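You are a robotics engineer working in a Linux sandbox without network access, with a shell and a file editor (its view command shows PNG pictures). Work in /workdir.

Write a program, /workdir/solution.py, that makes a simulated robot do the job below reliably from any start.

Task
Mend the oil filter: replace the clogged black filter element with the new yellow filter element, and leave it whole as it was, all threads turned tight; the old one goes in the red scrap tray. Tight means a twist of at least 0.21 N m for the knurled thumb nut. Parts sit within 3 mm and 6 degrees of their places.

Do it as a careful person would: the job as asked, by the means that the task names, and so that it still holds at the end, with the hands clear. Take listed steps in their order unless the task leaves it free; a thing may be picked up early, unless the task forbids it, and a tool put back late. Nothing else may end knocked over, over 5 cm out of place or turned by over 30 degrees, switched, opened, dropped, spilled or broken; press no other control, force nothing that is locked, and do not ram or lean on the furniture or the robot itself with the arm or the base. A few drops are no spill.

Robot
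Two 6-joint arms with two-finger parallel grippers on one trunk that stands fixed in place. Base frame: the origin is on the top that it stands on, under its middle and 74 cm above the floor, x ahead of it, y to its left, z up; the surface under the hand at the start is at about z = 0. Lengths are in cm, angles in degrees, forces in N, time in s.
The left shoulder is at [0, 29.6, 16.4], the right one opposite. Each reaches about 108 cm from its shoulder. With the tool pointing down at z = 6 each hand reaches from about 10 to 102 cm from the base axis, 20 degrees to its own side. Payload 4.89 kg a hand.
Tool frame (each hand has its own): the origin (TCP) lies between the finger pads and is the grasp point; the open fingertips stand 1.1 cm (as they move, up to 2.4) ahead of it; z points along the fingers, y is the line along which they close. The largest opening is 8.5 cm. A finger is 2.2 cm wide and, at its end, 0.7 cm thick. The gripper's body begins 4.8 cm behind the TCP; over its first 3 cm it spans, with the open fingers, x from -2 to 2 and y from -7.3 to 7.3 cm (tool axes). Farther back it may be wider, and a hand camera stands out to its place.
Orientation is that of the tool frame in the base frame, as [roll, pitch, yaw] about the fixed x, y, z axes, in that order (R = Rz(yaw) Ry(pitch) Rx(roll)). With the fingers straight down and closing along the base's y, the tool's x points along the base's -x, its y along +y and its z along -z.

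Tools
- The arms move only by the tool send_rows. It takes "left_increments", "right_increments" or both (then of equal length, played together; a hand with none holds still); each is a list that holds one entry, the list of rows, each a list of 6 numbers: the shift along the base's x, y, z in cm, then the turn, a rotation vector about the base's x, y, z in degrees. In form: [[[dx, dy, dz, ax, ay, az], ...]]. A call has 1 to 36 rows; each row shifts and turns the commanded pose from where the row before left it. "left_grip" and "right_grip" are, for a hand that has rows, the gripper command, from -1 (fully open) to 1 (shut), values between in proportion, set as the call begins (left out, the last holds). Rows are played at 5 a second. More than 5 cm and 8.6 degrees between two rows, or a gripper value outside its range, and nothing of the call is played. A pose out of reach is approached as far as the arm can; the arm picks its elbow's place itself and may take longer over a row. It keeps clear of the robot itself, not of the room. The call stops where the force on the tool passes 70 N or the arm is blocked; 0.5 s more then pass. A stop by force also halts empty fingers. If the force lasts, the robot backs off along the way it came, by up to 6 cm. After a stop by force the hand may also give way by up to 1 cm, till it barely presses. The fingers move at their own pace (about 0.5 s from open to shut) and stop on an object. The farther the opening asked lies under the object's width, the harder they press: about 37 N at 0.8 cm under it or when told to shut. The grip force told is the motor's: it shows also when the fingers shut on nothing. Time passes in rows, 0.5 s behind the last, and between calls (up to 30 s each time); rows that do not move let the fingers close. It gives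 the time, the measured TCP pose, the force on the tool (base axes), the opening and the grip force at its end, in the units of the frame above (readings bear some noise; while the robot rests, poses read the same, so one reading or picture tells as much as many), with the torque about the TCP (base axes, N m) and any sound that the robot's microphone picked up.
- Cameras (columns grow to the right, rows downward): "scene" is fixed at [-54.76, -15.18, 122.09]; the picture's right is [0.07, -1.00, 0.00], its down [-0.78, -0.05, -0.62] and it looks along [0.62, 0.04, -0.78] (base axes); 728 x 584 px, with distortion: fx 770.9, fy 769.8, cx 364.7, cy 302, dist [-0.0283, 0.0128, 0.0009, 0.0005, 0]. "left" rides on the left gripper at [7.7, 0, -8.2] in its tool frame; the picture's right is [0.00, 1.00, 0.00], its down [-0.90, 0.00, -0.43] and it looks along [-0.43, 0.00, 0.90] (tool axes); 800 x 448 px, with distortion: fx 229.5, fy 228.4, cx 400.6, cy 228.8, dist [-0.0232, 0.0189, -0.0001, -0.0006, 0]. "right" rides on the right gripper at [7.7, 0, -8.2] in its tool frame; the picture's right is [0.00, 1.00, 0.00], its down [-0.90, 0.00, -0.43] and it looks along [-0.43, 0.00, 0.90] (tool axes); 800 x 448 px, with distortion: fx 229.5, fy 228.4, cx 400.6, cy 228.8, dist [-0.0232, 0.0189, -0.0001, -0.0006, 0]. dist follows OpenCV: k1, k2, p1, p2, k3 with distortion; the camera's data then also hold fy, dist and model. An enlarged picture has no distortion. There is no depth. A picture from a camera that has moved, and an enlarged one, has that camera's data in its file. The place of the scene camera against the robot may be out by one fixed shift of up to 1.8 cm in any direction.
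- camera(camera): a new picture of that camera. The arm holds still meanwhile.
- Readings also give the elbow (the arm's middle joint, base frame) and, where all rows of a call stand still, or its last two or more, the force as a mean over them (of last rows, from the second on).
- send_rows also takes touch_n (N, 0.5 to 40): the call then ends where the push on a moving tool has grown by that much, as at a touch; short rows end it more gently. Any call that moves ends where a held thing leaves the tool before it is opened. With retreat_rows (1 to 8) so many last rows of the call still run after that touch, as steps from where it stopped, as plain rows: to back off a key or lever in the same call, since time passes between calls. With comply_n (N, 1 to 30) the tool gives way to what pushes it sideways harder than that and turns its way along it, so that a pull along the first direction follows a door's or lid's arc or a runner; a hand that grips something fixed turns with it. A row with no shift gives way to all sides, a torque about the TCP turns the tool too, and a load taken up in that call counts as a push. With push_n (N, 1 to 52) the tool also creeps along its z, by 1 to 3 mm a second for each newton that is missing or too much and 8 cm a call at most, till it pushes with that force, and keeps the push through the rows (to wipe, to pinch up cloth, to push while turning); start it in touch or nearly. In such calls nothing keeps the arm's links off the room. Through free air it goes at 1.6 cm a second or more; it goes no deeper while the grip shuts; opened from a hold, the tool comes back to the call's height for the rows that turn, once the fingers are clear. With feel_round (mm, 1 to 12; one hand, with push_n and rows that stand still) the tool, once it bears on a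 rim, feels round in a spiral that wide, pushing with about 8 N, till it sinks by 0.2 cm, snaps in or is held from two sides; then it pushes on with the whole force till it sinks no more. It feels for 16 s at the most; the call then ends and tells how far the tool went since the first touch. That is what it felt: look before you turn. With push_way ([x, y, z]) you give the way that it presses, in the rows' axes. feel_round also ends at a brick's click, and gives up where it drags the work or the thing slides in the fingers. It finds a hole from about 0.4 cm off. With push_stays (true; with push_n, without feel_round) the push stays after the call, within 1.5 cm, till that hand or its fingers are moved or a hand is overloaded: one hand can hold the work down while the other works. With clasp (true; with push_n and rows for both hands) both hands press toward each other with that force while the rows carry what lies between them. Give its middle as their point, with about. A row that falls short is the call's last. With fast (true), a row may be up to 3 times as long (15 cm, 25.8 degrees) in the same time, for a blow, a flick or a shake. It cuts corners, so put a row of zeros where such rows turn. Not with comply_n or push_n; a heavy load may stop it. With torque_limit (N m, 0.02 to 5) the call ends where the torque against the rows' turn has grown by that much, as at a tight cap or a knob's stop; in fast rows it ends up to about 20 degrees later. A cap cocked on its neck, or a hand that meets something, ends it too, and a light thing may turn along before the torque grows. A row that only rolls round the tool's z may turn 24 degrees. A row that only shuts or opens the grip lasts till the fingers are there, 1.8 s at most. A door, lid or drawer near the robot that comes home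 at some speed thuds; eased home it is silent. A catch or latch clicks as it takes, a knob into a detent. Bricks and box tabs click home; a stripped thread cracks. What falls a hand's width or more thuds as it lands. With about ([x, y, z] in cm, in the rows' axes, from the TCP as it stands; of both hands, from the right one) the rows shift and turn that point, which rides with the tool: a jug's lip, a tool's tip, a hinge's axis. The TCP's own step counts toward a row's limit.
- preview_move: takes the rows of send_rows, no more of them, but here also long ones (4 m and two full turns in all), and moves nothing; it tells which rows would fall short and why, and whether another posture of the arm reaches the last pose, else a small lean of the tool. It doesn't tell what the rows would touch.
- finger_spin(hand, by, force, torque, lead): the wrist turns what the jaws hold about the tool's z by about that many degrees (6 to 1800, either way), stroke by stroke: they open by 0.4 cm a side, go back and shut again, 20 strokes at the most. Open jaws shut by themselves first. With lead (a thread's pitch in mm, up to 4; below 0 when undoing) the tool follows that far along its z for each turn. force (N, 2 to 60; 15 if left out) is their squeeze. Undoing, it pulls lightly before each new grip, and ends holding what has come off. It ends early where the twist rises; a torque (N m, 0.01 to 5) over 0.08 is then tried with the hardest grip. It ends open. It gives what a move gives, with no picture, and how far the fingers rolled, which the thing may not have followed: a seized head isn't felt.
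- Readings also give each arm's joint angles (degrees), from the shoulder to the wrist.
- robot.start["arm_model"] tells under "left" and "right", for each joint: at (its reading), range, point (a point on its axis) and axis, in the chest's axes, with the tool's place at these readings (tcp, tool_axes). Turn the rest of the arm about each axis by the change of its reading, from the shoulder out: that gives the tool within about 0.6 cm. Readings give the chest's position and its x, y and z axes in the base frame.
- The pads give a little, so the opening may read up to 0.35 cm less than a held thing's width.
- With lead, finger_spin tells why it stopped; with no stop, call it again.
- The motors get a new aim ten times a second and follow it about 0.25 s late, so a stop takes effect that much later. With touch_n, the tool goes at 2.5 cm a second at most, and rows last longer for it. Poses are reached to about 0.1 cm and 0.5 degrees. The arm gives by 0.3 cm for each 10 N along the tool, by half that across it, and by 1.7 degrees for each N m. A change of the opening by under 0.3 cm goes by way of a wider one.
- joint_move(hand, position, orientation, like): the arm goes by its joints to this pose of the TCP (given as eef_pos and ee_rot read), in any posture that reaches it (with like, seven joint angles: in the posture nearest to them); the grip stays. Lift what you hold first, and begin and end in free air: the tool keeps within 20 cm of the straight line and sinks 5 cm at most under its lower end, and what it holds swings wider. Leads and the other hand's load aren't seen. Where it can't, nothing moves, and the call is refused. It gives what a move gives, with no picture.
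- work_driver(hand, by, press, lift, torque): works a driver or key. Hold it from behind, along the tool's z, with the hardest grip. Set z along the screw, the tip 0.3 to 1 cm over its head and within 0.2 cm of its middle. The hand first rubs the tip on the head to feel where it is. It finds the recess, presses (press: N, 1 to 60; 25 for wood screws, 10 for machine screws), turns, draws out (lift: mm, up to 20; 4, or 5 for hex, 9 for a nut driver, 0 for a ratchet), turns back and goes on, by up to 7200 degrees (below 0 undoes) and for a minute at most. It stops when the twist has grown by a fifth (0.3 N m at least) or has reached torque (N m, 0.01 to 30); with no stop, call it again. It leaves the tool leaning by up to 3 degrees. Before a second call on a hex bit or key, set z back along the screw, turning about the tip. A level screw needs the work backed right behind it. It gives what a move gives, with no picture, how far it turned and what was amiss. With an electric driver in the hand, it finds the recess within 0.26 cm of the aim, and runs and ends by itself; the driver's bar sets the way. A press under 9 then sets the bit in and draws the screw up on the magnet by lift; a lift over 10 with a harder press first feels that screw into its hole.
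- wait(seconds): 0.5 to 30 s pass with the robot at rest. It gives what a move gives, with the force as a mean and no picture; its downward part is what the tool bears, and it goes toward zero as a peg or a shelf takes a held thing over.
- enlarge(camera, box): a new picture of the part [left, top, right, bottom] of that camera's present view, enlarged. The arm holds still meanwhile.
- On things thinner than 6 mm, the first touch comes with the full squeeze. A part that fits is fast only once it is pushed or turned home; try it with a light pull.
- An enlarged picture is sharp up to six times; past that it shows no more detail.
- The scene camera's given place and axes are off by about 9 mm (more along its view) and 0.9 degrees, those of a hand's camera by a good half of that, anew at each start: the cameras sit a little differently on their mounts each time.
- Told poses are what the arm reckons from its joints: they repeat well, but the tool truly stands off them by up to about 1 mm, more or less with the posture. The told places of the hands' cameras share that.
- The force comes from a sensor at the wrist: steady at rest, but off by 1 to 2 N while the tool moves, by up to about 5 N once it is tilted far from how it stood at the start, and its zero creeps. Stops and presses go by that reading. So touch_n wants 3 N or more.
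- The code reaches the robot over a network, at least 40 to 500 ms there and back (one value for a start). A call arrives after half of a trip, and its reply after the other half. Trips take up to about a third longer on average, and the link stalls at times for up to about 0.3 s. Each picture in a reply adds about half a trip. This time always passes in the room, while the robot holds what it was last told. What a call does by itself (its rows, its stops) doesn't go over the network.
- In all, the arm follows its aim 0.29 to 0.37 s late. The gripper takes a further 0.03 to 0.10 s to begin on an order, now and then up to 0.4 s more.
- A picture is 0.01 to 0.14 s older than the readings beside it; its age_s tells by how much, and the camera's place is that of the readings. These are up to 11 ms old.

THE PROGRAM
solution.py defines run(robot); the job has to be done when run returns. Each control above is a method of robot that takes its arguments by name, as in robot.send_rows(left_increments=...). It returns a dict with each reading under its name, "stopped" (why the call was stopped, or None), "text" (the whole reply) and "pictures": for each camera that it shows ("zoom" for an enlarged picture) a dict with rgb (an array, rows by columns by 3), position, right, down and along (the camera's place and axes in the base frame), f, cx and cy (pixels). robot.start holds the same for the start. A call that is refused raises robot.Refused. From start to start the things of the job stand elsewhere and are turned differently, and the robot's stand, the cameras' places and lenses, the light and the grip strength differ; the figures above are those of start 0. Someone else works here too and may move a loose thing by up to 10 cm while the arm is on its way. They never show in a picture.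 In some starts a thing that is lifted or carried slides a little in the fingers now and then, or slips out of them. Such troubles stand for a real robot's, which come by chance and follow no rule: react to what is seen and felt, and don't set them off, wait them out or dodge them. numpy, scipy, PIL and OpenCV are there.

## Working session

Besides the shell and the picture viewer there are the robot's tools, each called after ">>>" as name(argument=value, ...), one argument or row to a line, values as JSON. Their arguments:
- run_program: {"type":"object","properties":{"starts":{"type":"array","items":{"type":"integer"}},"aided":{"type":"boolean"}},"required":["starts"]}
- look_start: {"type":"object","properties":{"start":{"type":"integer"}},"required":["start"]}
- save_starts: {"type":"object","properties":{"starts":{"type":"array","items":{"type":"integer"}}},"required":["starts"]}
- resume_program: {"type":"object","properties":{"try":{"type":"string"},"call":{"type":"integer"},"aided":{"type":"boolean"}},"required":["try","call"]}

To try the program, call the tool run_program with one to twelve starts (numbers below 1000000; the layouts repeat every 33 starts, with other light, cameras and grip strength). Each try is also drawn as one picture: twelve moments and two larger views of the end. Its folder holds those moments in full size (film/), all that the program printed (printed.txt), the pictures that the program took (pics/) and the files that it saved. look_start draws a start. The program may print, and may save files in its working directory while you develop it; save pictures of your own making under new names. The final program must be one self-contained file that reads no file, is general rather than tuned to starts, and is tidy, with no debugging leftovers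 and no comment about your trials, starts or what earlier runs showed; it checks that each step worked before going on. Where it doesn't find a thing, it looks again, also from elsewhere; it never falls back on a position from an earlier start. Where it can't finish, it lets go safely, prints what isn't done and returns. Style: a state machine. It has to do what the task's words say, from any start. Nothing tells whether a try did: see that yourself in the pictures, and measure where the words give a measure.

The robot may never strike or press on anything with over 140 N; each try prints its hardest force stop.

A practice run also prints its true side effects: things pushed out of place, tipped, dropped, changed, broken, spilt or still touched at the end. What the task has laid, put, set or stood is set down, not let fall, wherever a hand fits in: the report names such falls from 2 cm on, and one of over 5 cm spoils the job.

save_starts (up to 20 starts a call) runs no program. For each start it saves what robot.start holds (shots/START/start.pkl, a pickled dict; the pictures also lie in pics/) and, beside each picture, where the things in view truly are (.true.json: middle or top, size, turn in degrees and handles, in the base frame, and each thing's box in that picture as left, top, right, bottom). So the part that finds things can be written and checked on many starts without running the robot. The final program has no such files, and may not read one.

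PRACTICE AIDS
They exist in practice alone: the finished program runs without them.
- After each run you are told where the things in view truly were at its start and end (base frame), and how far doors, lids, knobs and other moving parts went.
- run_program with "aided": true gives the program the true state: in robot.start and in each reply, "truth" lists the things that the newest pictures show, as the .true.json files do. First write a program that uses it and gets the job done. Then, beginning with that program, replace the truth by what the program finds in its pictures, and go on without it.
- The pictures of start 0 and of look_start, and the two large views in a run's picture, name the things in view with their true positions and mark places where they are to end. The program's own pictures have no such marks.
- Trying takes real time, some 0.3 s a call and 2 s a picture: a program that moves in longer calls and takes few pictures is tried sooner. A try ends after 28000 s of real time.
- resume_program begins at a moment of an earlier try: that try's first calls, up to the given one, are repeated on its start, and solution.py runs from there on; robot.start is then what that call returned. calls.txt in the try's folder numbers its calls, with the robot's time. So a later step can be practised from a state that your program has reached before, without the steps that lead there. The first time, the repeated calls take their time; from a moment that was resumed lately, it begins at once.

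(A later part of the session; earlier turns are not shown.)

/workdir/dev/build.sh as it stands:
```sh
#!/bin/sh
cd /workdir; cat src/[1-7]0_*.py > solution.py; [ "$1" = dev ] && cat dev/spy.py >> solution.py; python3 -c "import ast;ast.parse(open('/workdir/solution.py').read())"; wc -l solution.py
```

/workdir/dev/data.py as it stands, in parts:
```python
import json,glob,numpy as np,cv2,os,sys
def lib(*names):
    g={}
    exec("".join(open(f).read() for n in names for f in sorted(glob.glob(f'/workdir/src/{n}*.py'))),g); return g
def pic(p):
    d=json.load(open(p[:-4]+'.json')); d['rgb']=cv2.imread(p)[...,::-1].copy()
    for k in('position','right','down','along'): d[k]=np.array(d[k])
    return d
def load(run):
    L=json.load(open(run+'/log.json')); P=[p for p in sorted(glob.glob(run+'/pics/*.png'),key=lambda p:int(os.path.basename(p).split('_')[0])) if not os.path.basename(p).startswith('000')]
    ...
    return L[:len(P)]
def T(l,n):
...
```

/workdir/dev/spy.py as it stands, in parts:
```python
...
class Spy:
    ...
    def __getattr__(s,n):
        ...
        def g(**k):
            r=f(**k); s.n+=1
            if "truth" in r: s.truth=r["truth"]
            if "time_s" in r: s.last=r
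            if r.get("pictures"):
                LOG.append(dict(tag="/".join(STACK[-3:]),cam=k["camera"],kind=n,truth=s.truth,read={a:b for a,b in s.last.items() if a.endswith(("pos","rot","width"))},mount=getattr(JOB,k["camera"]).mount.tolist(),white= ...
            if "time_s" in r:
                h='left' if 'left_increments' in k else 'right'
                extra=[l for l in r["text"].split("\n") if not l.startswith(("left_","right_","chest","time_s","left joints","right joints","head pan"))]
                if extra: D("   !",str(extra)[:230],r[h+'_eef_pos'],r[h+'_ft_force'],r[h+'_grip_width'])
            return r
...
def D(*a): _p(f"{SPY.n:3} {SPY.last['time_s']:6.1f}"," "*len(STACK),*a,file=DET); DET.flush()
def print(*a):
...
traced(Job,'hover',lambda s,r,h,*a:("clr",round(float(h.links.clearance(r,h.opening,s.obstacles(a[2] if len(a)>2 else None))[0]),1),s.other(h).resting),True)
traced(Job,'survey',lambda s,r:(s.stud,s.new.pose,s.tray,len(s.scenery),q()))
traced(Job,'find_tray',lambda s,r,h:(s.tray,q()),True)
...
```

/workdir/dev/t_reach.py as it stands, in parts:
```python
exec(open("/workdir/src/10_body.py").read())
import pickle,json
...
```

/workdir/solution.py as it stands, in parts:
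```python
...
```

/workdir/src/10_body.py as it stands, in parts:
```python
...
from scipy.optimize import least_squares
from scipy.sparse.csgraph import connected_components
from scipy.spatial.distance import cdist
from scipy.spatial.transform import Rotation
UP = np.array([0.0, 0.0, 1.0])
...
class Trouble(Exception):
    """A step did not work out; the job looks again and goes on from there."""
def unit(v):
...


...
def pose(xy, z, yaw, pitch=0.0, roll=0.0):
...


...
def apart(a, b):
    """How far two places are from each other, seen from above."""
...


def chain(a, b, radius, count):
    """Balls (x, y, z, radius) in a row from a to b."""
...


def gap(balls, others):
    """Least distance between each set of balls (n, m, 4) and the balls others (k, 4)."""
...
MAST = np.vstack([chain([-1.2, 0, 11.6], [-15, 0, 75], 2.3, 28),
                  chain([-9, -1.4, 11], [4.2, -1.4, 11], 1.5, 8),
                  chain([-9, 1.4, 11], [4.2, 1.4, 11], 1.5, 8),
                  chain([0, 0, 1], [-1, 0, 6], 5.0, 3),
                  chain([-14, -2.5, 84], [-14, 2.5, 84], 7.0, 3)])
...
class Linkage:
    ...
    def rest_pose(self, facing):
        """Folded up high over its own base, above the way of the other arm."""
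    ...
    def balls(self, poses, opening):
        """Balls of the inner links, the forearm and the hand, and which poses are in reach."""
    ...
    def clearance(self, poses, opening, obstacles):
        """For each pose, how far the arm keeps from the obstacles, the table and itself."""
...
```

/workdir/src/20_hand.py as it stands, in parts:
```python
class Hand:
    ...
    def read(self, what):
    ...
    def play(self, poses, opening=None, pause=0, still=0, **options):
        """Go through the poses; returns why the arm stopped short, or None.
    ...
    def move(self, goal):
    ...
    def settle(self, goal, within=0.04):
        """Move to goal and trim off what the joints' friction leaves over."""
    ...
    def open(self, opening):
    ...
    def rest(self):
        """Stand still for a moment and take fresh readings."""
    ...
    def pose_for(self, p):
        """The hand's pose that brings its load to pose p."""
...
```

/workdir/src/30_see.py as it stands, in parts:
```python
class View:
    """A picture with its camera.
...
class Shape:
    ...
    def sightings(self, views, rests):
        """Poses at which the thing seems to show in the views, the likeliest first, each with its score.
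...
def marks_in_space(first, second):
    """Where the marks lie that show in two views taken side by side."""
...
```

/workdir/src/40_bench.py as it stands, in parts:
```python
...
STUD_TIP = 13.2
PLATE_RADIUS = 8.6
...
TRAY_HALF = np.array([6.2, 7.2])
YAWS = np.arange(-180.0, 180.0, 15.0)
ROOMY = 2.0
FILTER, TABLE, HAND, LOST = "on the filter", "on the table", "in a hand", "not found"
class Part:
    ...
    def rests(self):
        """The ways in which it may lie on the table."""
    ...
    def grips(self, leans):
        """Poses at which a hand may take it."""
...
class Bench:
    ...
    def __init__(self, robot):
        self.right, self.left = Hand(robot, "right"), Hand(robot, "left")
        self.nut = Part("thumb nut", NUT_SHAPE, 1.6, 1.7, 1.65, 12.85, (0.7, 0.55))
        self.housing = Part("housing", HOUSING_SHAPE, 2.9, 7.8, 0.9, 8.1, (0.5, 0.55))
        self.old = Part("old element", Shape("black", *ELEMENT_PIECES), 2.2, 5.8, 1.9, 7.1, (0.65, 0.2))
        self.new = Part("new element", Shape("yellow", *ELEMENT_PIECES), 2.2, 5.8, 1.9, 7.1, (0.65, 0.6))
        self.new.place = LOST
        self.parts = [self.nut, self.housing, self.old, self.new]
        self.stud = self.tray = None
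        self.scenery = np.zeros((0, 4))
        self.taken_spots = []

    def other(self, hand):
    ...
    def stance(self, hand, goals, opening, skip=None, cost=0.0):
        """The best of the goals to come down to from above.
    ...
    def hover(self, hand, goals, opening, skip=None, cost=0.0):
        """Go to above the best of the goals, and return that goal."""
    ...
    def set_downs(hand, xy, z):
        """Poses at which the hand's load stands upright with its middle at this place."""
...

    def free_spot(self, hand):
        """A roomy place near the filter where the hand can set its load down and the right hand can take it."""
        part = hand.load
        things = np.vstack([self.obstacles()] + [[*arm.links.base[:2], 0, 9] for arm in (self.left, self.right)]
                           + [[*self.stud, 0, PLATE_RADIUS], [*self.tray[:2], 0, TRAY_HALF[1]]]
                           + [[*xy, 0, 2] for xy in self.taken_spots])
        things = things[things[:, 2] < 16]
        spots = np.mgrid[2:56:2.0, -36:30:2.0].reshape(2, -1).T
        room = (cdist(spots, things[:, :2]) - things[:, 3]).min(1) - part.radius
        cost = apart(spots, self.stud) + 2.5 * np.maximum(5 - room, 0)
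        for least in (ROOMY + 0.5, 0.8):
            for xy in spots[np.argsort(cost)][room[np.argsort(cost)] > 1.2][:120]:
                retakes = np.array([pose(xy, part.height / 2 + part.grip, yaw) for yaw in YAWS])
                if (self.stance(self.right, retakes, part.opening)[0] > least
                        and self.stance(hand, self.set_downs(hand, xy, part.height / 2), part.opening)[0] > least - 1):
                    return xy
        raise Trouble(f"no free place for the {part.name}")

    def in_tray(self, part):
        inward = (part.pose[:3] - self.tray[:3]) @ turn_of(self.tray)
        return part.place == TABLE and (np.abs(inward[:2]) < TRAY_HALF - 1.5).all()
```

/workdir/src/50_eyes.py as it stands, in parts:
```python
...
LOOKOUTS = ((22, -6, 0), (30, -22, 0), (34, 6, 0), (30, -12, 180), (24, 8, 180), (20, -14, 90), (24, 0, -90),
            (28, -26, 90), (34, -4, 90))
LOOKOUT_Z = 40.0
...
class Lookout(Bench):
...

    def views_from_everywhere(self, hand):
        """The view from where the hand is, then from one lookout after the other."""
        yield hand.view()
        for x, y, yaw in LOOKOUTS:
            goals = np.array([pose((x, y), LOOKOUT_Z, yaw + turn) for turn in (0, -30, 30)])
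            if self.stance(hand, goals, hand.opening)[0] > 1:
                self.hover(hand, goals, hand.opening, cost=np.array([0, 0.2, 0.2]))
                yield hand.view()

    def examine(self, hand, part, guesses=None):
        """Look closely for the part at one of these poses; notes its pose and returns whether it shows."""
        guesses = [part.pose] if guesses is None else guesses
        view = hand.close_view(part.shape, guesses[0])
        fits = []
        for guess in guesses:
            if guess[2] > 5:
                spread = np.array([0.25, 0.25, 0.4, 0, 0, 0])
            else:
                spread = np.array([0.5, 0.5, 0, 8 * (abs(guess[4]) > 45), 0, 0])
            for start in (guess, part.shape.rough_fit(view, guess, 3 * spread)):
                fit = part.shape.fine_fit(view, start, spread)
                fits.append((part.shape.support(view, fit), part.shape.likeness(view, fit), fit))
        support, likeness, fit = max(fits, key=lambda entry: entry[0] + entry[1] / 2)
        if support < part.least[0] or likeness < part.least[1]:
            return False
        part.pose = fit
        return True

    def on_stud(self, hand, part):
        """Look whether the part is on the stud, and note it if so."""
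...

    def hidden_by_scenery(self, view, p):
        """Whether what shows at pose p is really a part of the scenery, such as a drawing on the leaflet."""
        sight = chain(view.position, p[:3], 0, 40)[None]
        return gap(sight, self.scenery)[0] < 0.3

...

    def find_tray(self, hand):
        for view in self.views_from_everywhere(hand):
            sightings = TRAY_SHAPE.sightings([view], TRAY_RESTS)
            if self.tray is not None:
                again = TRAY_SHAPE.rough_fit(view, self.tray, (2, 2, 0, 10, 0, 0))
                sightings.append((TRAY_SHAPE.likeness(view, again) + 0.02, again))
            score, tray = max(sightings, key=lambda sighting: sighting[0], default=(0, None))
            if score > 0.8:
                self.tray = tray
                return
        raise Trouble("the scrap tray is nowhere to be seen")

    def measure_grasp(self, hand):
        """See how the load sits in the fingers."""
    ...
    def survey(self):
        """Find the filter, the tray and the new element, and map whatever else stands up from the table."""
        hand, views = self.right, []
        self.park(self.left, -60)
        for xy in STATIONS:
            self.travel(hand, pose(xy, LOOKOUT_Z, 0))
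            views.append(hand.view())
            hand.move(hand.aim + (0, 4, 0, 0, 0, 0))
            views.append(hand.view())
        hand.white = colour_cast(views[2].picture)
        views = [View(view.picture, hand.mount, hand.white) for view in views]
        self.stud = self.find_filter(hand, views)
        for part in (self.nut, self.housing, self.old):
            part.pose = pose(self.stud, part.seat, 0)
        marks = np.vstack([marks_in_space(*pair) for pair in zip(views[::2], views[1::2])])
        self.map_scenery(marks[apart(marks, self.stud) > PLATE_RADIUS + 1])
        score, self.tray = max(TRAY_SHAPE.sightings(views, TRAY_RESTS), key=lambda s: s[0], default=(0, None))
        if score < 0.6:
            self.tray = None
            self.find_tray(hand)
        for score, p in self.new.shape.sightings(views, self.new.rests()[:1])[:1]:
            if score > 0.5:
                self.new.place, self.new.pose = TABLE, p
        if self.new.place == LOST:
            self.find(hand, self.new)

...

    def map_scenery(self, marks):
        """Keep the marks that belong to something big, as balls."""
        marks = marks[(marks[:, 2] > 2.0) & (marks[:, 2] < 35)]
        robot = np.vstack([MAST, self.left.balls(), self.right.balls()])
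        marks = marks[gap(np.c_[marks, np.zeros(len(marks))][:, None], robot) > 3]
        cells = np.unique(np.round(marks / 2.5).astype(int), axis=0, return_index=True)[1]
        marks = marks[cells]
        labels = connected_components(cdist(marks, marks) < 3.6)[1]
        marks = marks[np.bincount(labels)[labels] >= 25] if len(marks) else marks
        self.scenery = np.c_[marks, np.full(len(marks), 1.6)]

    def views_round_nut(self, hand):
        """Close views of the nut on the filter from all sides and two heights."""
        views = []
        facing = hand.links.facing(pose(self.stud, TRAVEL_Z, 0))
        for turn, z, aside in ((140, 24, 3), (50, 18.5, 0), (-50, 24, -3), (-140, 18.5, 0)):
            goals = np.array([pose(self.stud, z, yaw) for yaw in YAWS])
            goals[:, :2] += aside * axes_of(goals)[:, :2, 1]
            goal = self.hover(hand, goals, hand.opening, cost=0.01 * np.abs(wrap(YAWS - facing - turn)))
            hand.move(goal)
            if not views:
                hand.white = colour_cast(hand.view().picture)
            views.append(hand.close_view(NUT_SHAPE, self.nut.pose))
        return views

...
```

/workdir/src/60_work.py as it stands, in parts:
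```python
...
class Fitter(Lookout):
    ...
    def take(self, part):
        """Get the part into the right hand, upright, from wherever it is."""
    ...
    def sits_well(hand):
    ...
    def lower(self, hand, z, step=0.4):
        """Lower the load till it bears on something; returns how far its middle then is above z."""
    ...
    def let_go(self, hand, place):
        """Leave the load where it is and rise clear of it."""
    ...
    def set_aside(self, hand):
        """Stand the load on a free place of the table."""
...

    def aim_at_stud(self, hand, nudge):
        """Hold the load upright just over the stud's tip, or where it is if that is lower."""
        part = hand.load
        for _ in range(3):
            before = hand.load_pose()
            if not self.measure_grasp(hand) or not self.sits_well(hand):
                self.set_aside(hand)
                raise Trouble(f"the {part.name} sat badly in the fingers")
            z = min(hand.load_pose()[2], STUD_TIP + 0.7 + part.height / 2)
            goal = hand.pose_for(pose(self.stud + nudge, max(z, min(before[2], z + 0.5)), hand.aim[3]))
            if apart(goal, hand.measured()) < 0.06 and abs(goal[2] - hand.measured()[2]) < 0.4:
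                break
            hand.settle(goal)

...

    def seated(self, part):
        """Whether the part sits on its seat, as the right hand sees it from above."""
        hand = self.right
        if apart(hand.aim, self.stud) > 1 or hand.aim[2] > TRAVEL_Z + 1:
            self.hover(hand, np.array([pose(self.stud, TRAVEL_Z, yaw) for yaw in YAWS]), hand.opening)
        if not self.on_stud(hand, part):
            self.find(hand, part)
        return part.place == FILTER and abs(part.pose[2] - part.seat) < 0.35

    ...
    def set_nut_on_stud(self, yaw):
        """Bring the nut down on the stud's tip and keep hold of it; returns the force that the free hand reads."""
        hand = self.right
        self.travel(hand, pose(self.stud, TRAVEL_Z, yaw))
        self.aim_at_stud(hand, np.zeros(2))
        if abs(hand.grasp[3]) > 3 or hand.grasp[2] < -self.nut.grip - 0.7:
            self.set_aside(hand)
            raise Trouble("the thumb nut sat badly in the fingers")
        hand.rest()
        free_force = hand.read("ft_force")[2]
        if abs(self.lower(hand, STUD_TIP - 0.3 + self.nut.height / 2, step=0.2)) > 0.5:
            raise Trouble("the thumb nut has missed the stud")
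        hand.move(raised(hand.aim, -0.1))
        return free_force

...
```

View /workdir/dev/a.png

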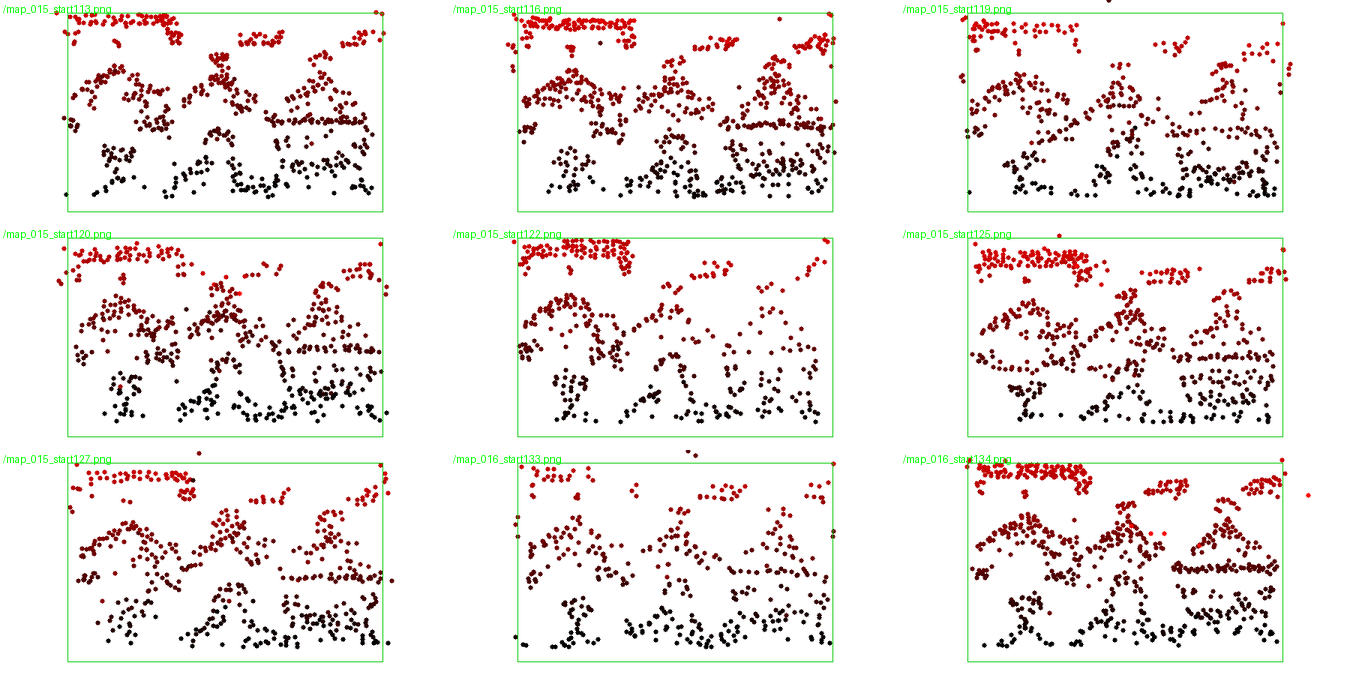

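```bash
cd /workdir && python3 - <<'E'
import re
def sub(f,a,b,n=1):
    s=open(f).read(); assert s.count(a)>=1,(f,a); assert n==0 or s.count(a)==n,(f,a,s.count(a)); open(f,'w').write(s.replace(a,b))
def between(f,a,b,new):
    s=open(f).read(); i=s.index(a); j=s.index(b,i) if b else len(s); open(f,'w').write(s[:i]+new+s[j:])
open('dev/ed.py','w').write('''def sub(f,a,b,n=1):
    f='/workdir/src/'+f; s=open(f).read(); assert s.count(a)>=1,(f,a); assert n==0 or s.count(a)==n,(f,a,s.count(a)); open(f,'w').write(s.replace(a,b))
def span(f,a,b,new):
    f='/workdir/src/'+f; s=open(f).read(); i=s.index(a); j=s.index(b,i) if b else len(s); open(f,'w').write(s[:i]+new+s[j:])
''')
E
python3 - <<'E'
import sys; sys.path.insert(0,'/workdir/dev')
from ed import *
sub('10_body.py',"from scipy.sparse.csgraph import connected_components\n","")
open('/workdir/src/30_see.py','a').write('''

def sheet_through(marks):
    """Balls that fill the upright sheet in which most of the marks lie, down to the table."""
    if len(marks) < 60:
        return np.zeros((0, 4))
    a, b, c = marks[np.random.default_rng(0).integers(len(marks), size=(3, 400))]
    normals = unit(np.cross(b - a, c - a) + 1e-6 * UP)
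    inside = (np.abs(normals @ marks.T - (normals * a).sum(1)[:, None]) < 0.7) & (np.abs(normals[:, 2:]) < 0.85)
    marks = marks[inside[inside.sum(1).argmax()]]
    if len(marks) < 50:
        return np.zeros((0, 4))
    middle = marks.mean(0)
    normal = np.linalg.svd(marks - middle, full_matrices=False)[2][2]
    normal *= -np.sign(normal[:2] @ middle[:2])
    across = unit(np.cross(UP, normal))
    upward = np.cross(normal, across)
    left, right = np.percentile((marks - middle) @ across, [1, 99]) + (-1, 1)
    bottom, top = -middle[2] / upward[2], np.percentile((marks - middle) @ upward, 99.5) + 1
    centres = [middle + u * across + v * upward - 0.8 * normal
               for u in np.linspace(left, right, int((right - left) / 2.8) + 2)
               for v in np.linspace(bottom, top, int((top - bottom) / 2.8) + 2)]
    return np.c_[centres, np.full(len(centres), 2.2)]
''')
span('50_eyes.py','    def map_scenery','    def views_round_nut','''    def map_leaflet(self, views):
        marks = np.vstack([marks_in_space(*pair) for pair in zip(views[::2], views[1::2])])
        robot = np.vstack([MAST, self.left.balls()])
        apart_from_robot = gap(np.c_[marks, np.zeros(len(marks))][:, None], robot) > 3
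        self.leaflet = sheet_through(marks[apart_from_robot & (apart(marks, self.stud) > PLATE_RADIUS)
                                           & (marks[:, 2] > 2) & (marks[:, 2] < 35)])

''')
sub('50_eyes.py','''        marks = np.vstack([marks_in_space(*pair) for pair in zip(views[::2], views[1::2])])
        self.map_scenery(marks[apart(marks, self.stud) > PLATE_RADIUS + 1])
''','''        self.map_leaflet(views)
''')
sub('50_eyes.py','and map whatever else stands up from the table','and the leaflet that stands behind them')
span('50_eyes.py','    def hidden_by_scenery','    def find_tray','''    def shows_twice(self, hand, part, guess):
        """Whether the part shows near guess, and at the same place once more after a step aside."""
        if not self.examine(hand, part, [guess] + [pose(guess, *rest[:3]) for rest in part.rests()]):
            return False
        first, here = part.pose, hand.aim
        steps = [here + (x, y, 0, 0, 0, 0) for x, y in ((4, 0), (-4, 0), (0, 4), (0, -4))]
        obstacles = np.vstack([self.obstacles(), self.other(hand).balls()])
        hand.move(steps[hand.links.clearance(np.array(steps), hand.opening, obstacles).argmax()])
        again = self.examine(hand, part) and apart(part.pose, first) < 0.5
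        hand.move(here)
        return again

    def find(self, hand, part):
        """Look for a part that is not where it was."""
        part.place, last = LOST, part.pose
        for view in self.views_from_everywhere(hand, last):
            if last is not None and apart(last, self.stud) < 5 and self.on_stud(hand, part):
                return
            tried = []
            for score, p in part.shape.sightings([view], part.rests()):
                if score < 0.35 or len(tried) == 3:
                    break
                if any(apart(p, earlier) < 3 for earlier in tried) or self.behind_leaflet(view.position, p):
                    continue
                tried.append(p)
                if self.shows_twice(hand, part, p):
                    part.place = TABLE
                    return
        part.pose = last
        raise Trouble(f"the {part.name} is nowhere to be seen")

''')
span('50_eyes.py','    def views_from_everywhere','    def examine','''    def views_from_everywhere(self, hand, near=None):
        """The view from where the hand is, then from above the place near, then from all the lookouts."""
        yield hand.view()
        lookouts = [pose((x, y), LOOKOUT_Z, yaw) for x, y, yaw in LOOKOUTS]
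        if near is not None:
            lookouts[:0] = [pose(near, LOOKOUT_Z - 8, hand.aim[3] + turn) for turn in (180, 90, -90)]
        for lookout in lookouts:
            goals = lookout + np.outer([0, -30, 30], [0, 0, 0, 1, 0, 0])
            if self.stance(hand, goals, hand.opening)[0] > 1:
                self.hover(hand, goals, hand.opening, cost=np.array([0, 0.2, 0.2]))
                yield hand.view()

''')
sub('40_bench.py','self.scenery','self.leaflet',0)
sub('40_bench.py','(0.7, 0.55))','(0.8, 0.15))')
sub('40_bench.py','(0.5, 0.55))','(0.5, 0.4))')
sub('40_bench.py','(0.65, 0.2))','(0.7, 0.0))')
sub('40_bench.py','(0.65, 0.6))','(0.7, 0.25))')
span('40_bench.py','    def free_spot','    def in_tray','''    def behind_leaflet(self, eye, p):
        """Whether the leaflet stands between two places."""
        return gap(chain(eye[:3], p[:3], 0, 40)[None], self.leaflet)[0] < -0.5

    def free_spot(self, hand):
        """A roomy place near the filter where the hand can set its load down and the right hand can take it."""
        part = hand.load
        things = np.vstack([self.obstacles()] + [[*arm.links.base[:2], 0, 12] for arm in (self.left, self.right)]
                           + [[*self.stud, 0, PLATE_RADIUS - 2], [*self.tray[:2], 0, TRAY_HALF[1]]]
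                           + [[*xy, 0, 0] for xy in self.taken_spots])
        things = things[things[:, 2] < 16]
        spots = np.mgrid[8:52:2.0, -36:30:2.0].reshape(2, -1).T
        room = (cdist(spots, things[:, :2]) - things[:, 3]).min(1) - part.radius
        order = np.argsort(0.3 * apart(spots, self.stud) + np.maximum(8 - room, 0) + 2 * np.maximum(4 - room, 0))
        spots = [xy for xy in spots[order][room[order] > 1.5] if not self.behind_leaflet((*self.stud, 3), (*xy, 3))]
        for least in (ROOMY + 0.5, 0.8):
            for xy in spots[:150]:
                retakes = np.array([pose(xy, part.height / 2 + part.grip, yaw) for yaw in YAWS])
                if (self.stance(self.right, retakes, part.opening)[0] > least
                        and self.stance(hand, self.set_downs(hand, xy, part.height / 2), part.opening)[0] > least - 1):
                    return xy
        raise Trouble(f"no free place for the {part.name}")

''')
span('60_work.py','    def aim_at_stud','    def seated','''    def aim_at_stud(self, hand):
        """Hold the load upright just over the stud's tip."""
        part = hand.load
        for _ in range(2):
            if not self.measure_grasp(hand) or not self.sits_well(hand):
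                self.set_aside(hand)
                raise Trouble(f"the {part.name} sat badly in the fingers")
            hand.settle(hand.pose_for(pose(self.stud, STUD_TIP + 0.7 + part.height / 2, hand.aim[3])))

    def slide_on(self, part):
        """Bring a part down over the stud, and feel it in where it meets a rim on the way to its seat."""
        hand = self.right
        self.take(part)
        self.hover(hand, self.set_downs(hand, self.stud, part.seat), part.opening, FILTER)
        self.aim_at_stud(hand)
        for _ in range(4):
            if self.lower(hand, part.seat) < 0.3:
                self.let_go(hand, FILTER)
                return
            if not self.sits_well(hand):
                break
            hand.play([hand.aim] * 5, push_n=10, feel_round=3)
        raise Trouble(f"the {part.name} does not go down over the stud")

''')
sub('60_work.py','self.aim_at_stud(hand, np.zeros(2))','self.aim_at_stud(hand)')
E
sed -i 's/len(s.scenery)/len(s.leaflet)/' dev/spy.py
python3 - <<'E'
s=open('/workdir/dev/spy.py').read()
s=s.replace('''if extra: D("   !",str(extra)[:230],''','''if extra: D("   !"," | ".join(e.replace("the force on the tool changed by as much as was asked","touch").split("; the commanded")[0] for e in extra)[:150],''')
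open('/workdir/dev/spy.py','w').write(s)
E
cat > dev/eval_map.py <<'E'
import sys; sys.path.insert(0,'/workdir/dev')
from data import *
g=lib('10','30'); globals().update(g)
from scipy.spatial.transform import Rotation as R
for run in sys.argv[1:]:
    L=load(run)[:6]; V=[View(pic(l['path']),np.zeros(6),np.ones(3)) for l in L]
    lf=[T(l,'leaflet') for l in load(run) if T(l,'leaflet')]
    if not lf: print(run,'no truth'); continue
    lf=lf[0]; st=[T(l,'hous') for l in L if T(l,'hous')][0]['centre']
    m=np.vstack([marks_in_space(*p) for p in zip(V[::2],V[1::2])]); m=m[(m[:,2]>2)&(m[:,2]<35)&(apart(m,st)>8.6)]
    b=sheet_through(m)
    loc=(b[:,:3]-lf['centre'])@R.from_euler('z',lf['yaw'],degrees=True).as_matrix()
    print(run,len(m),len(b),loc.min(0).round(1),loc.max(0).round(1))
E
python3 dev/eval_map.py runs/016_* runs/015_* runs/014_*; dev/build.sh dev
```

```text
runs/016_start133 470 208 [-20.6  -9.9 -13.7] [21.1  5.9 13.1]
runs/016_start134 815 208 [-20.7  -9.7 -13.7] [21.2  6.7 13.9]
runs/015_start111 630 324 [-51.   -9.8 -13.7] [21.9  6.4 12.8]
runs/015_start112 274 198 [-22.3  -8.3 -13.7] [23.1  5.5  9.7]
runs/015_start113 702 221 [-21.6  -9.5 -13.7] [20.5  6.5 13.6]
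runs/015_start116 786 221 [-22.3  -8.7 -13.7] [21.7  7.5 13.3]
runs/015_start119 539 204 [-22.3  -9.1 -13.7] [21.1  7.3 12.9]
runs/015_start120 625 221 [-20.8 -10.4 -13.7] [21.7  5.8 12.7]
runs/015_start122 508 208 [-21.7  -9.3 -13.7] [20.1  7.2 13.2]
runs/015_start124 no truth
runs/015_start125 674 192 [-20.5  -8.5 -13.7] [21.2  6.9 12.2]
runs/015_start127 551 204 [-20.5  -9.2 -13.7] [22.1  6.5 12.7]
runs/014_start100 369 204 [-21.7  -8.6 -13.7] [22.2  8.  12.4]
runs/014_start101 784 221 [-20.7 -10.4 -13.7] [22.   6.7 14.1]
runs/014_start102 474 204 [-21.3  -8.4 -13.7] [21.1  6.6 12. ]
runs/014_start103 787 221 [-20.8  -9.2 -13.7] [21.4  7.3 13.8]
runs/014_start104 651 221 [-21.6 -10.9 -13.7] [21.1  5.5 14. ]
runs/014_start105 421 204 [-22.5  -9.2 -13.7] [22.1  6.7 12.2]
runs/014_start106 544 221 [-21.3 -11.1 -13.7] [21.4  5.7 13.1]
runs/014_start107 415 221 [-21.9  -9.5 -13.7] [20.9  6.6 13. ]
runs/014_start108 547 204 [-22.8  -9.4 -13.7] [21.2  6.1 12.4]
runs/014_start109 348 187 [-22.5  -8.8 -13.7] [21.1  5.4  9.8]
runs/014_start110 556 221 [-21.9  -9.  -13.7] [22.1  7.1 13.1]
runs/014_start99 551 192 [-21.4  -8.4 -13.7] [20.   6.8 12.4]
1549 solution.py
```

```bash
cd /workdir && python3 - <<'E'
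import sys; sys.path.insert(0,'/workdir/dev')
from ed import *
sub('30_see.py','''    left, right = np.percentile((marks - middle) @ across, [1, 99]) + (-1, 1)
    bottom, top = -middle[2] / upward[2], np.percentile((marks - middle) @ upward, 99.5) + 1
''','''    offsets = np.sort((marks - middle) @ across)
    offsets = max(np.split(offsets, np.flatnonzero(np.diff(offsets) > 6) + 1), key=len)
    left, right = np.percentile(offsets, [1, 99]) + (-1, 1)
    bottom, top = -middle[2] / upward[2], np.percentile((marks - middle) @ upward, 99.5) + 2.5
''')
E
python3 dev/eval_map.py runs/015_start11[12] runs/014_start109; dev/build.sh dev
```

```text
runs/015_start111 630 221 [-20.6  -9.5 -13.7] [22.   7.2 14.1]
runs/015_start112 274 216 [-22.3  -8.3 -13.7] [23.1  6.2 11. ]
runs/014_start109 348 204 [-22.5  -8.8 -13.7] [21.1  6.1 11.1]
1551 solution.py
```

>>> run_program(
  starts=[133,134],
  aided=true,
)

```text
start 133: the program ran to its end; ended at 402 s after 243 calls; force stops 0; side effects: none; picture: runs/019_start133/film.png
truly, at the start (base frame, cm): yellow filter element middle [25.8, -25.1, 2.9], turned -117.0 degrees; blue filter housing middle [26.0, -10.0, 8.1], turned -90.0 degrees; knurled thumb nut middle [26.0, -10.0, 12.8], turned -90.0 degrees; red scrap tray top [21.9, 14.4, 0.4], turned -92.0 degrees; leaflet middle [56.1, -12.8, 13.3], turned -84.0 degrees
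truly, at the end (base frame, cm): yellow filter element middle [26.0, -9.9, 7.1], turned -112.0 degrees; blue filter housing middle [31.0, -38.1, 2.9], turned -49.0 degrees; knurled thumb nut middle [8.0, -14.2, 0.9], turned 135.0 degrees; clogged black filter element middle [21.7, 14.4, 3.3], turned -120.0 degrees; red scrap tray top [21.9, 14.4, 0.4], turned -92.0 degrees; leaflet middle [56.1, -12.8, 13.3], turned -84.0 degrees
227 Trouble: the right arm stopped: stopped in row 5 (right hand): the held thing left the tool; the commanded pose is now the measured one.
234 Trouble: no room for the right hand.
235 Trouble: no room for the right hand.
236 Trouble: no room for the right hand.
237 Trouble: no room for the right hand.
238 Trouble: no room for the right hand.
239 Trouble: no room for the right hand.
240 Trouble: no room for the right hand.
241 Trouble: no room for the right hand.
242 Trouble: no room for the right hand.
243 Not done: stopped at the step 'fit housing'.
243 The thumb nut is on the table.
243 The housing is on the table.
243 The old element is on the table.
243 The new element is on the filter.

start 134: the program ran to its end; ended at 344 s after 184 calls; force stops 0; side effects: none; picture: runs/019_start134/film.png
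truly, at the start (base frame, cm): yellow filter element middle [6.6, -21.1, 2.9], turned 73.0 degrees; blue filter housing middle [11.0, 0.0, 8.1], turned -90.0 degrees; knurled thumb nut middle [11.0, 0.0, 12.8], turned -90.0 degrees; leaflet middle [35.4, -13.0, 13.3], turned -87.0 degrees
truly, at the end (base frame, cm): yellow filter element middle [6.6, -21.1, 2.9], turned 73.0 degrees; blue filter housing middle [24.1, 27.9, 3.9], turned -89.0 degrees; knurled thumb nut middle [16.1, -15.9, 0.9], turned 120.0 degrees; clogged black filter element middle [9.4, 17.5, 3.3], turned 150.0 degrees; red scrap tray top [9.1, 17.5, 0.4], turned -70.0 degrees; red scrap tray middle [9.1, 17.5, 1.4], turned -70.0 degrees; leaflet middle [35.4, -13.0, 13.3], turned -87.0 degrees
174 Trouble: no room for the right hand.
175 Trouble: no room for the right hand.
176 Trouble: no room for the right hand.
177 Trouble: no room for the right hand.
178 Trouble: no room for the right hand.
179 Trouble: no room for the right hand.
180 Trouble: no room for the right hand.
181 Trouble: no room for the right hand.
182 Trouble: no room for the right hand.
183 Trouble: no room for the right hand.
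184 Not done: stopped at the step 'fit new element'.
184 The thumb nut is on the table.
184 The housing is on the table.
184 The old element is on the table.
184 The new element is on the table.
```

```bash
cd /workdir && cat > dev/tr.sh <<'E'
#!/bin/sh
# tr.sh run from to : trace between call numbers
awk -v a=$2 -v b=$3 '$1>=a && $1<=b' /workdir/runs/$1/detail.txt | grep -v "is_bare True" | cut -c1-${4:-190} | sed 's/  */ /g; s/\[ /[/g; s/ 0\. 0\. 0\. \]/]/'
E
chmod +x dev/tr.sh; dev/tr.sh 019_start133 205 235; echo; dev/tr.sh 019_start134 118 175 | grep -v "measure_grasp\|lower\| ! "
```

```text
207 353.5 examine right new element True [26.09 -10.05 7.32] sup 1.0 lik 0.96 ERR [0.09 -0.15 0.22] 0 
207 353.5 fit_housing
207 353.5 slide_on housing
207 353.5 pick_up right housing (0,)
208 356.8 hover right housing [35.95 -34.16 4.8 120. 0. 0. ] clr 7.3 -45 
210 358.0 examine right housing True [35.92 -34.15 3.9] sup 0.92 lik 0.93 ERR [0.02 -0.15 0. ] 0 
216 366.3 examine right housing True [35.93 -34.16 3.9] sup 0.89 lik 0.91 ERR [0.03 -0.16 0. ] 0 
221 373.7 examine right housing True [35.94 -34.2 3.9] sup 0.84 lik 0.9 ERR [0.04 -0.2 0. ] 0 
227 382.2 ! stopped in row 5 (right hand): the held thing left the tool [35.87, -34.16, 19.79] [0.2, -0.5, -0.5] 0.0
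227 382.2 PRINT Trouble: the right arm stopped: stopped in row 5 (right hand): the held thing left the tool; the commanded pose is now the measured one.
227 382.2 recover
229 385.0 fit_housing
229 385.0 find right housing
231 385.0 examine right housing True [31.1 -38.14 2.9 220.49 90. 0. ] sup 0.77 lik 0.97 ERR [0.1 -0.04 0. ] 90 
233 389.5 examine right housing True [31.07 -38.14 2.9 220.26 90. 0. ] sup 0.71 lik 0.96 ERR [0.07 -0.04 0. ] 90 
234 391.2 slide_on housing
234 391.2 pick_up right housing (0, -12, -22)
234 391.2 PRINT Trouble: no room for the right hand.
234 391.2 recover
235 392.5 fit_housing
235 392.5 slide_on housing
235 392.5 pick_up right housing (0, -12, -22)
235 392.5 PRINT Trouble: no room for the right hand.
235 392.5 recover

118 222.1 thread_holds True 0.2 [-3.2 -1.8 -2.3] 15.4 
122 234.8 thread_holds False 0.3 [0.1 0. -0.7] 15.88 
124 238.6 set_aside right
124 238.6 free_spot right [16. -16.] 
125 240.8 hover right [16. -16. 2.4 195. 0.1 0. ] clr 3.6 -45 
134 253.0 examine right thumb nut True [16.09 -15.8 0.85] sup 1.0 lik 0.96 ERR [-0.01 0.1 -0.05] 0 
134 253.0 remove_housing
134 253.0 lift_off housing
135 255.5 hover right [11. 0.02 9. 195. 0. 0. ] clr 3.5 -45 
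137 256.8 examine right housing True [10.9 0.07 8.] sup 0.92 lik 0.8 ERR [-0.1 0.07 -0.1 ] 0 
144 274.2 set_aside right
144 274.2 free_spot right [24. 28.] 
145 278.7 hover right [24. 28. 4.8 195. 0.1 0. ] clr 2.6 -45 
154 290.6 examine right housing True [24.05 28.01 3.9] sup 0.96 lik 0.85 ERR [-0.05 0.11 0. ] 0 
154 290.6 scrap_old_element
154 290.6 lift_off old element
155 294.4 hover right [11. 0.02 9. 195. 0. 0. ] clr 3.6 -45 
157 295.7 examine right old element True [11.01 0.09 7.14] sup 0.98 lik 0.51 ERR [0.01 0.09 0.04] 0 
162 311.1 put_in_tray right
163 315.5 hover right [9.39 17.45 5.2 75. 0.1 0. ] clr 3.4 -45 
164 315.5 find_tray right None [9.08 17.51 1.4 110.54 0. 0. ] sup 0 lik 0.98 
173 327.8 examine right old element True [9.31 17.54 3.3] sup 1.0 lik 0.75 ERR [-0.09 0.04 0. ] 0 
174 327.8 find_tray right None [9.08 17.51 1.4 110.36 0. 0. ] sup 0 lik 0.97 
174 327.8 fit_new_element
174 327.8 slide_on new element
174 327.8 pick_up right new element (0,)
174 327.8 PRINT Trouble: no room for the right hand.
174 327.8 recover
175 330.5 fit_new_element
175 330.5 slide_on new element
175 330.5 pick_up right new element (0,)
175 330.5 PRINT Trouble: no room for the right hand.
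175 330.5 recover
```

View /workdir/runs/019_start133/film.png

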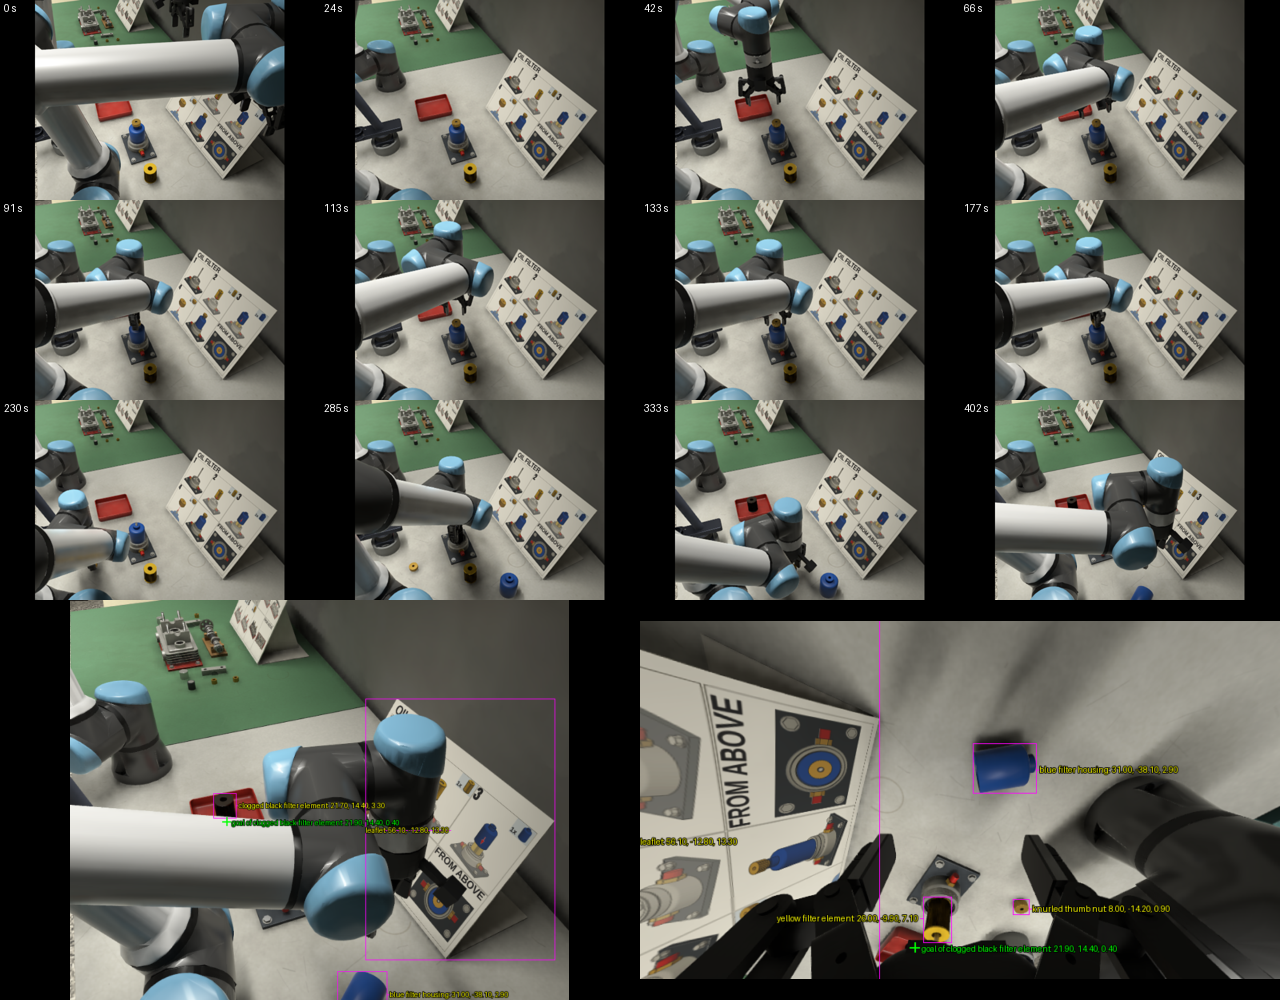

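```bash
cd /workdir
ls shots | head -50 | tr '\n' ' '; dev/tr.sh 019_start134 0 35 | head; cat > dev/off.py <<'E'
import sys,pickle,time; sys.path.insert(0,'/workdir/dev')
from data import *
g=lib('10','20','30','40','50','60','70'); globals().update(g)
np.set_printoptions(precision=2,suppress=True,linewidth=200)
class R:
    start=pickle.load(open('/workdir/shots/0/start.pkl','rb'))
def job(run):
    J=Job(R); L=load(run)
    J.stud=np.array([T(l,'hous') for l in L if T(l,'hous')][0]['centre'][:2])
    t=[T(l,'tray') for l in L if T(l,'tray')][0]; J.tray=pose(t['centre'],1.4,t['yaw'])
    e=[T(l,'yellow') for l in L if T(l,'yellow')][0]; J.new.pose=pose(e['centre'],2.9,0); J.new.place=TABLE
    J.left.aim=J.left.links.rest_pose(-45); J.left.resting=-45
    J.map_leaflet([View(pic(l['path']),np.zeros(6),np.ones(3)) for l in L[:6]])
    return J
E
python3 - <<'E'
import sys; sys.path.insert(0,'/workdir/dev')
from off import *
J=job('runs/019_start134')
for xy in ((6.6,-21.1),(6.64,-21.53)):
  J.new.pose=pose(xy,2.9,0)
  for nut in (0,1):
    J.nut.place=TABLE if nut else FILTER; J.nut.pose=pose((16,-16),.85,0)
    for h in (J.right,J.left):
        print(xy,nut,h.name,[J.stance(h,J.new.grips((l,)),J.new.opening,J.new) for l in (0,-12,-22)])
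E
```

```text
0 1 10 11 12 13 14 15 16 17 18 19 2 20 21 22 23 24 25 26 27 28 29 3 30 31 32 33 34 35 36 37 38 39 4 5 6 7 8 9  0 0.0 look_round
 1 1.4 survey
 15 19.0 -> None [11.13 -0.05] [6.63 -21.53 2.9] [9.39 17.45 1.4 110.34 0. 0. ] 208 sup 0 lik 0.97 [1.5s]
 15 19.0 learn_left_camera
 19 31.2 hover left [8.23 0.72 24. 75. 0. 0. ] clr 4.0 45 
 23 36.5 hover left [11.13 -0.05 18.5 -15. 0. 0. ] clr 3.6 45 
 27 43.0 hover left [8.53 1.45 24. -120. 0. 0. ] clr 5.4 45 
 30 47.9 hover left [11.13 -0.05 18.5 -210. 0. 0. ] clr 3.6 45 
 32 49.0 learn_camera left [10.89 -0.08] [0.07 0.08 -1.13 0.25 0.03 -0.11] [1.05 1. 0.95] sup 1.0 lik 0 
 32 49.0 get_element_readyTraceback (most recent call last):
  File "<stdin>", line 3, in <module>
  File "/workdir/dev/off.py", line 10, in job
    t=[T(l,'tray') for l in L if T(l,'tray')][0]; J.tray=pose(t['centre'],1.4,t['yaw'])
                                                              ~^^^^^^^^^^
KeyError: 'centre'
```

```bash
cd /workdir && sed -i "s/t=\[T(l,'tray') for l in L if T(l,'tray')\]\[0\]/t=[t for l in L for t in l['truth'] if 'tray' in t['name'] and 'centre' in t][0]/" dev/off.py; python3 - <<'E'
import sys; sys.path.insert(0,'/workdir/dev')
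from off import *
J=job('runs/019_start134')
for xy in ((6.6,-21.1),(6.64,-21.53)):
  J.new.pose=pose(xy,2.9,0)
  for nut in (0,1):
    J.nut.place=TABLE if nut else FILTER; J.nut.pose=pose((16,-16),.85,0)
    for h in (J.right,J.left):
        print(xy,nut,h.name,[(round(s[0],1),s[1][3:5].tolist(),s[2]) for s in [J.stance(h,J.new.grips((l,)),J.new.opening,J.new) for l in (0,-12,-22)]])
E
```

```text
(6.6, -21.1) 0 right [(np.float64(-10.0), [-1.4210854715202004e-14, 0.0], -45), (np.float64(4.9), [-60.0, -12.0], -45), (np.float64(4.8), [-30.0, -22.0], -45)]
(6.6, -21.1) 0 left [(np.float64(3.1), [-44.999999999999986, 0.0], 60), (np.float64(2.8), [1.4210854715202004e-14, -12.0], 60), (np.float64(3.8), [15.000000000000028, -22.0], 75)]
(6.6, -21.1) 1 right [(np.float64(-10.0), [-1.4210854715202004e-14, 0.0], -45), (np.float64(4.5), [-60.0, -12.0], -45), (np.float64(4.8), [-30.0, -22.0], -45)]
(6.6, -21.1) 1 left [(np.float64(3.1), [-44.999999999999986, 0.0], 60), (np.float64(2.8), [1.4210854715202004e-14, -12.0], 60), (np.float64(3.8), [15.000000000000028, -22.0], 75)]
(6.64, -21.53) 0 right [(np.float64(-10.0), [7.105427357601002e-15, 0.0], -45), (np.float64(4.6), [-59.99999999999999, -12.0], -45), (np.float64(4.4), [-30.0, -22.0], -45)]
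(6.64, -21.53) 0 left [(np.float64(2.7), [-44.999999999999986, 0.0], 60), (np.float64(2.9), [-15.0, -12.0], 75), (np.float64(3.0), [-1.4210854715202004e-14, -22.0], 75)]
(6.64, -21.53) 1 right [(np.float64(-10.0), [7.105427357601002e-15, 0.0], -45), (np.float64(4.6), [-59.99999999999999, -12.0], -45), (np.float64(4.4), [-30.0, -22.0], -45)]
(6.64, -21.53) 1 left [(np.float64(2.7), [-44.999999999999986, 0.0], 60), (np.float64(2.9), [-15.0, -12.0], 75), (np.float64(3.0), [-1.4210854715202004e-14, -22.0], 75)]
```

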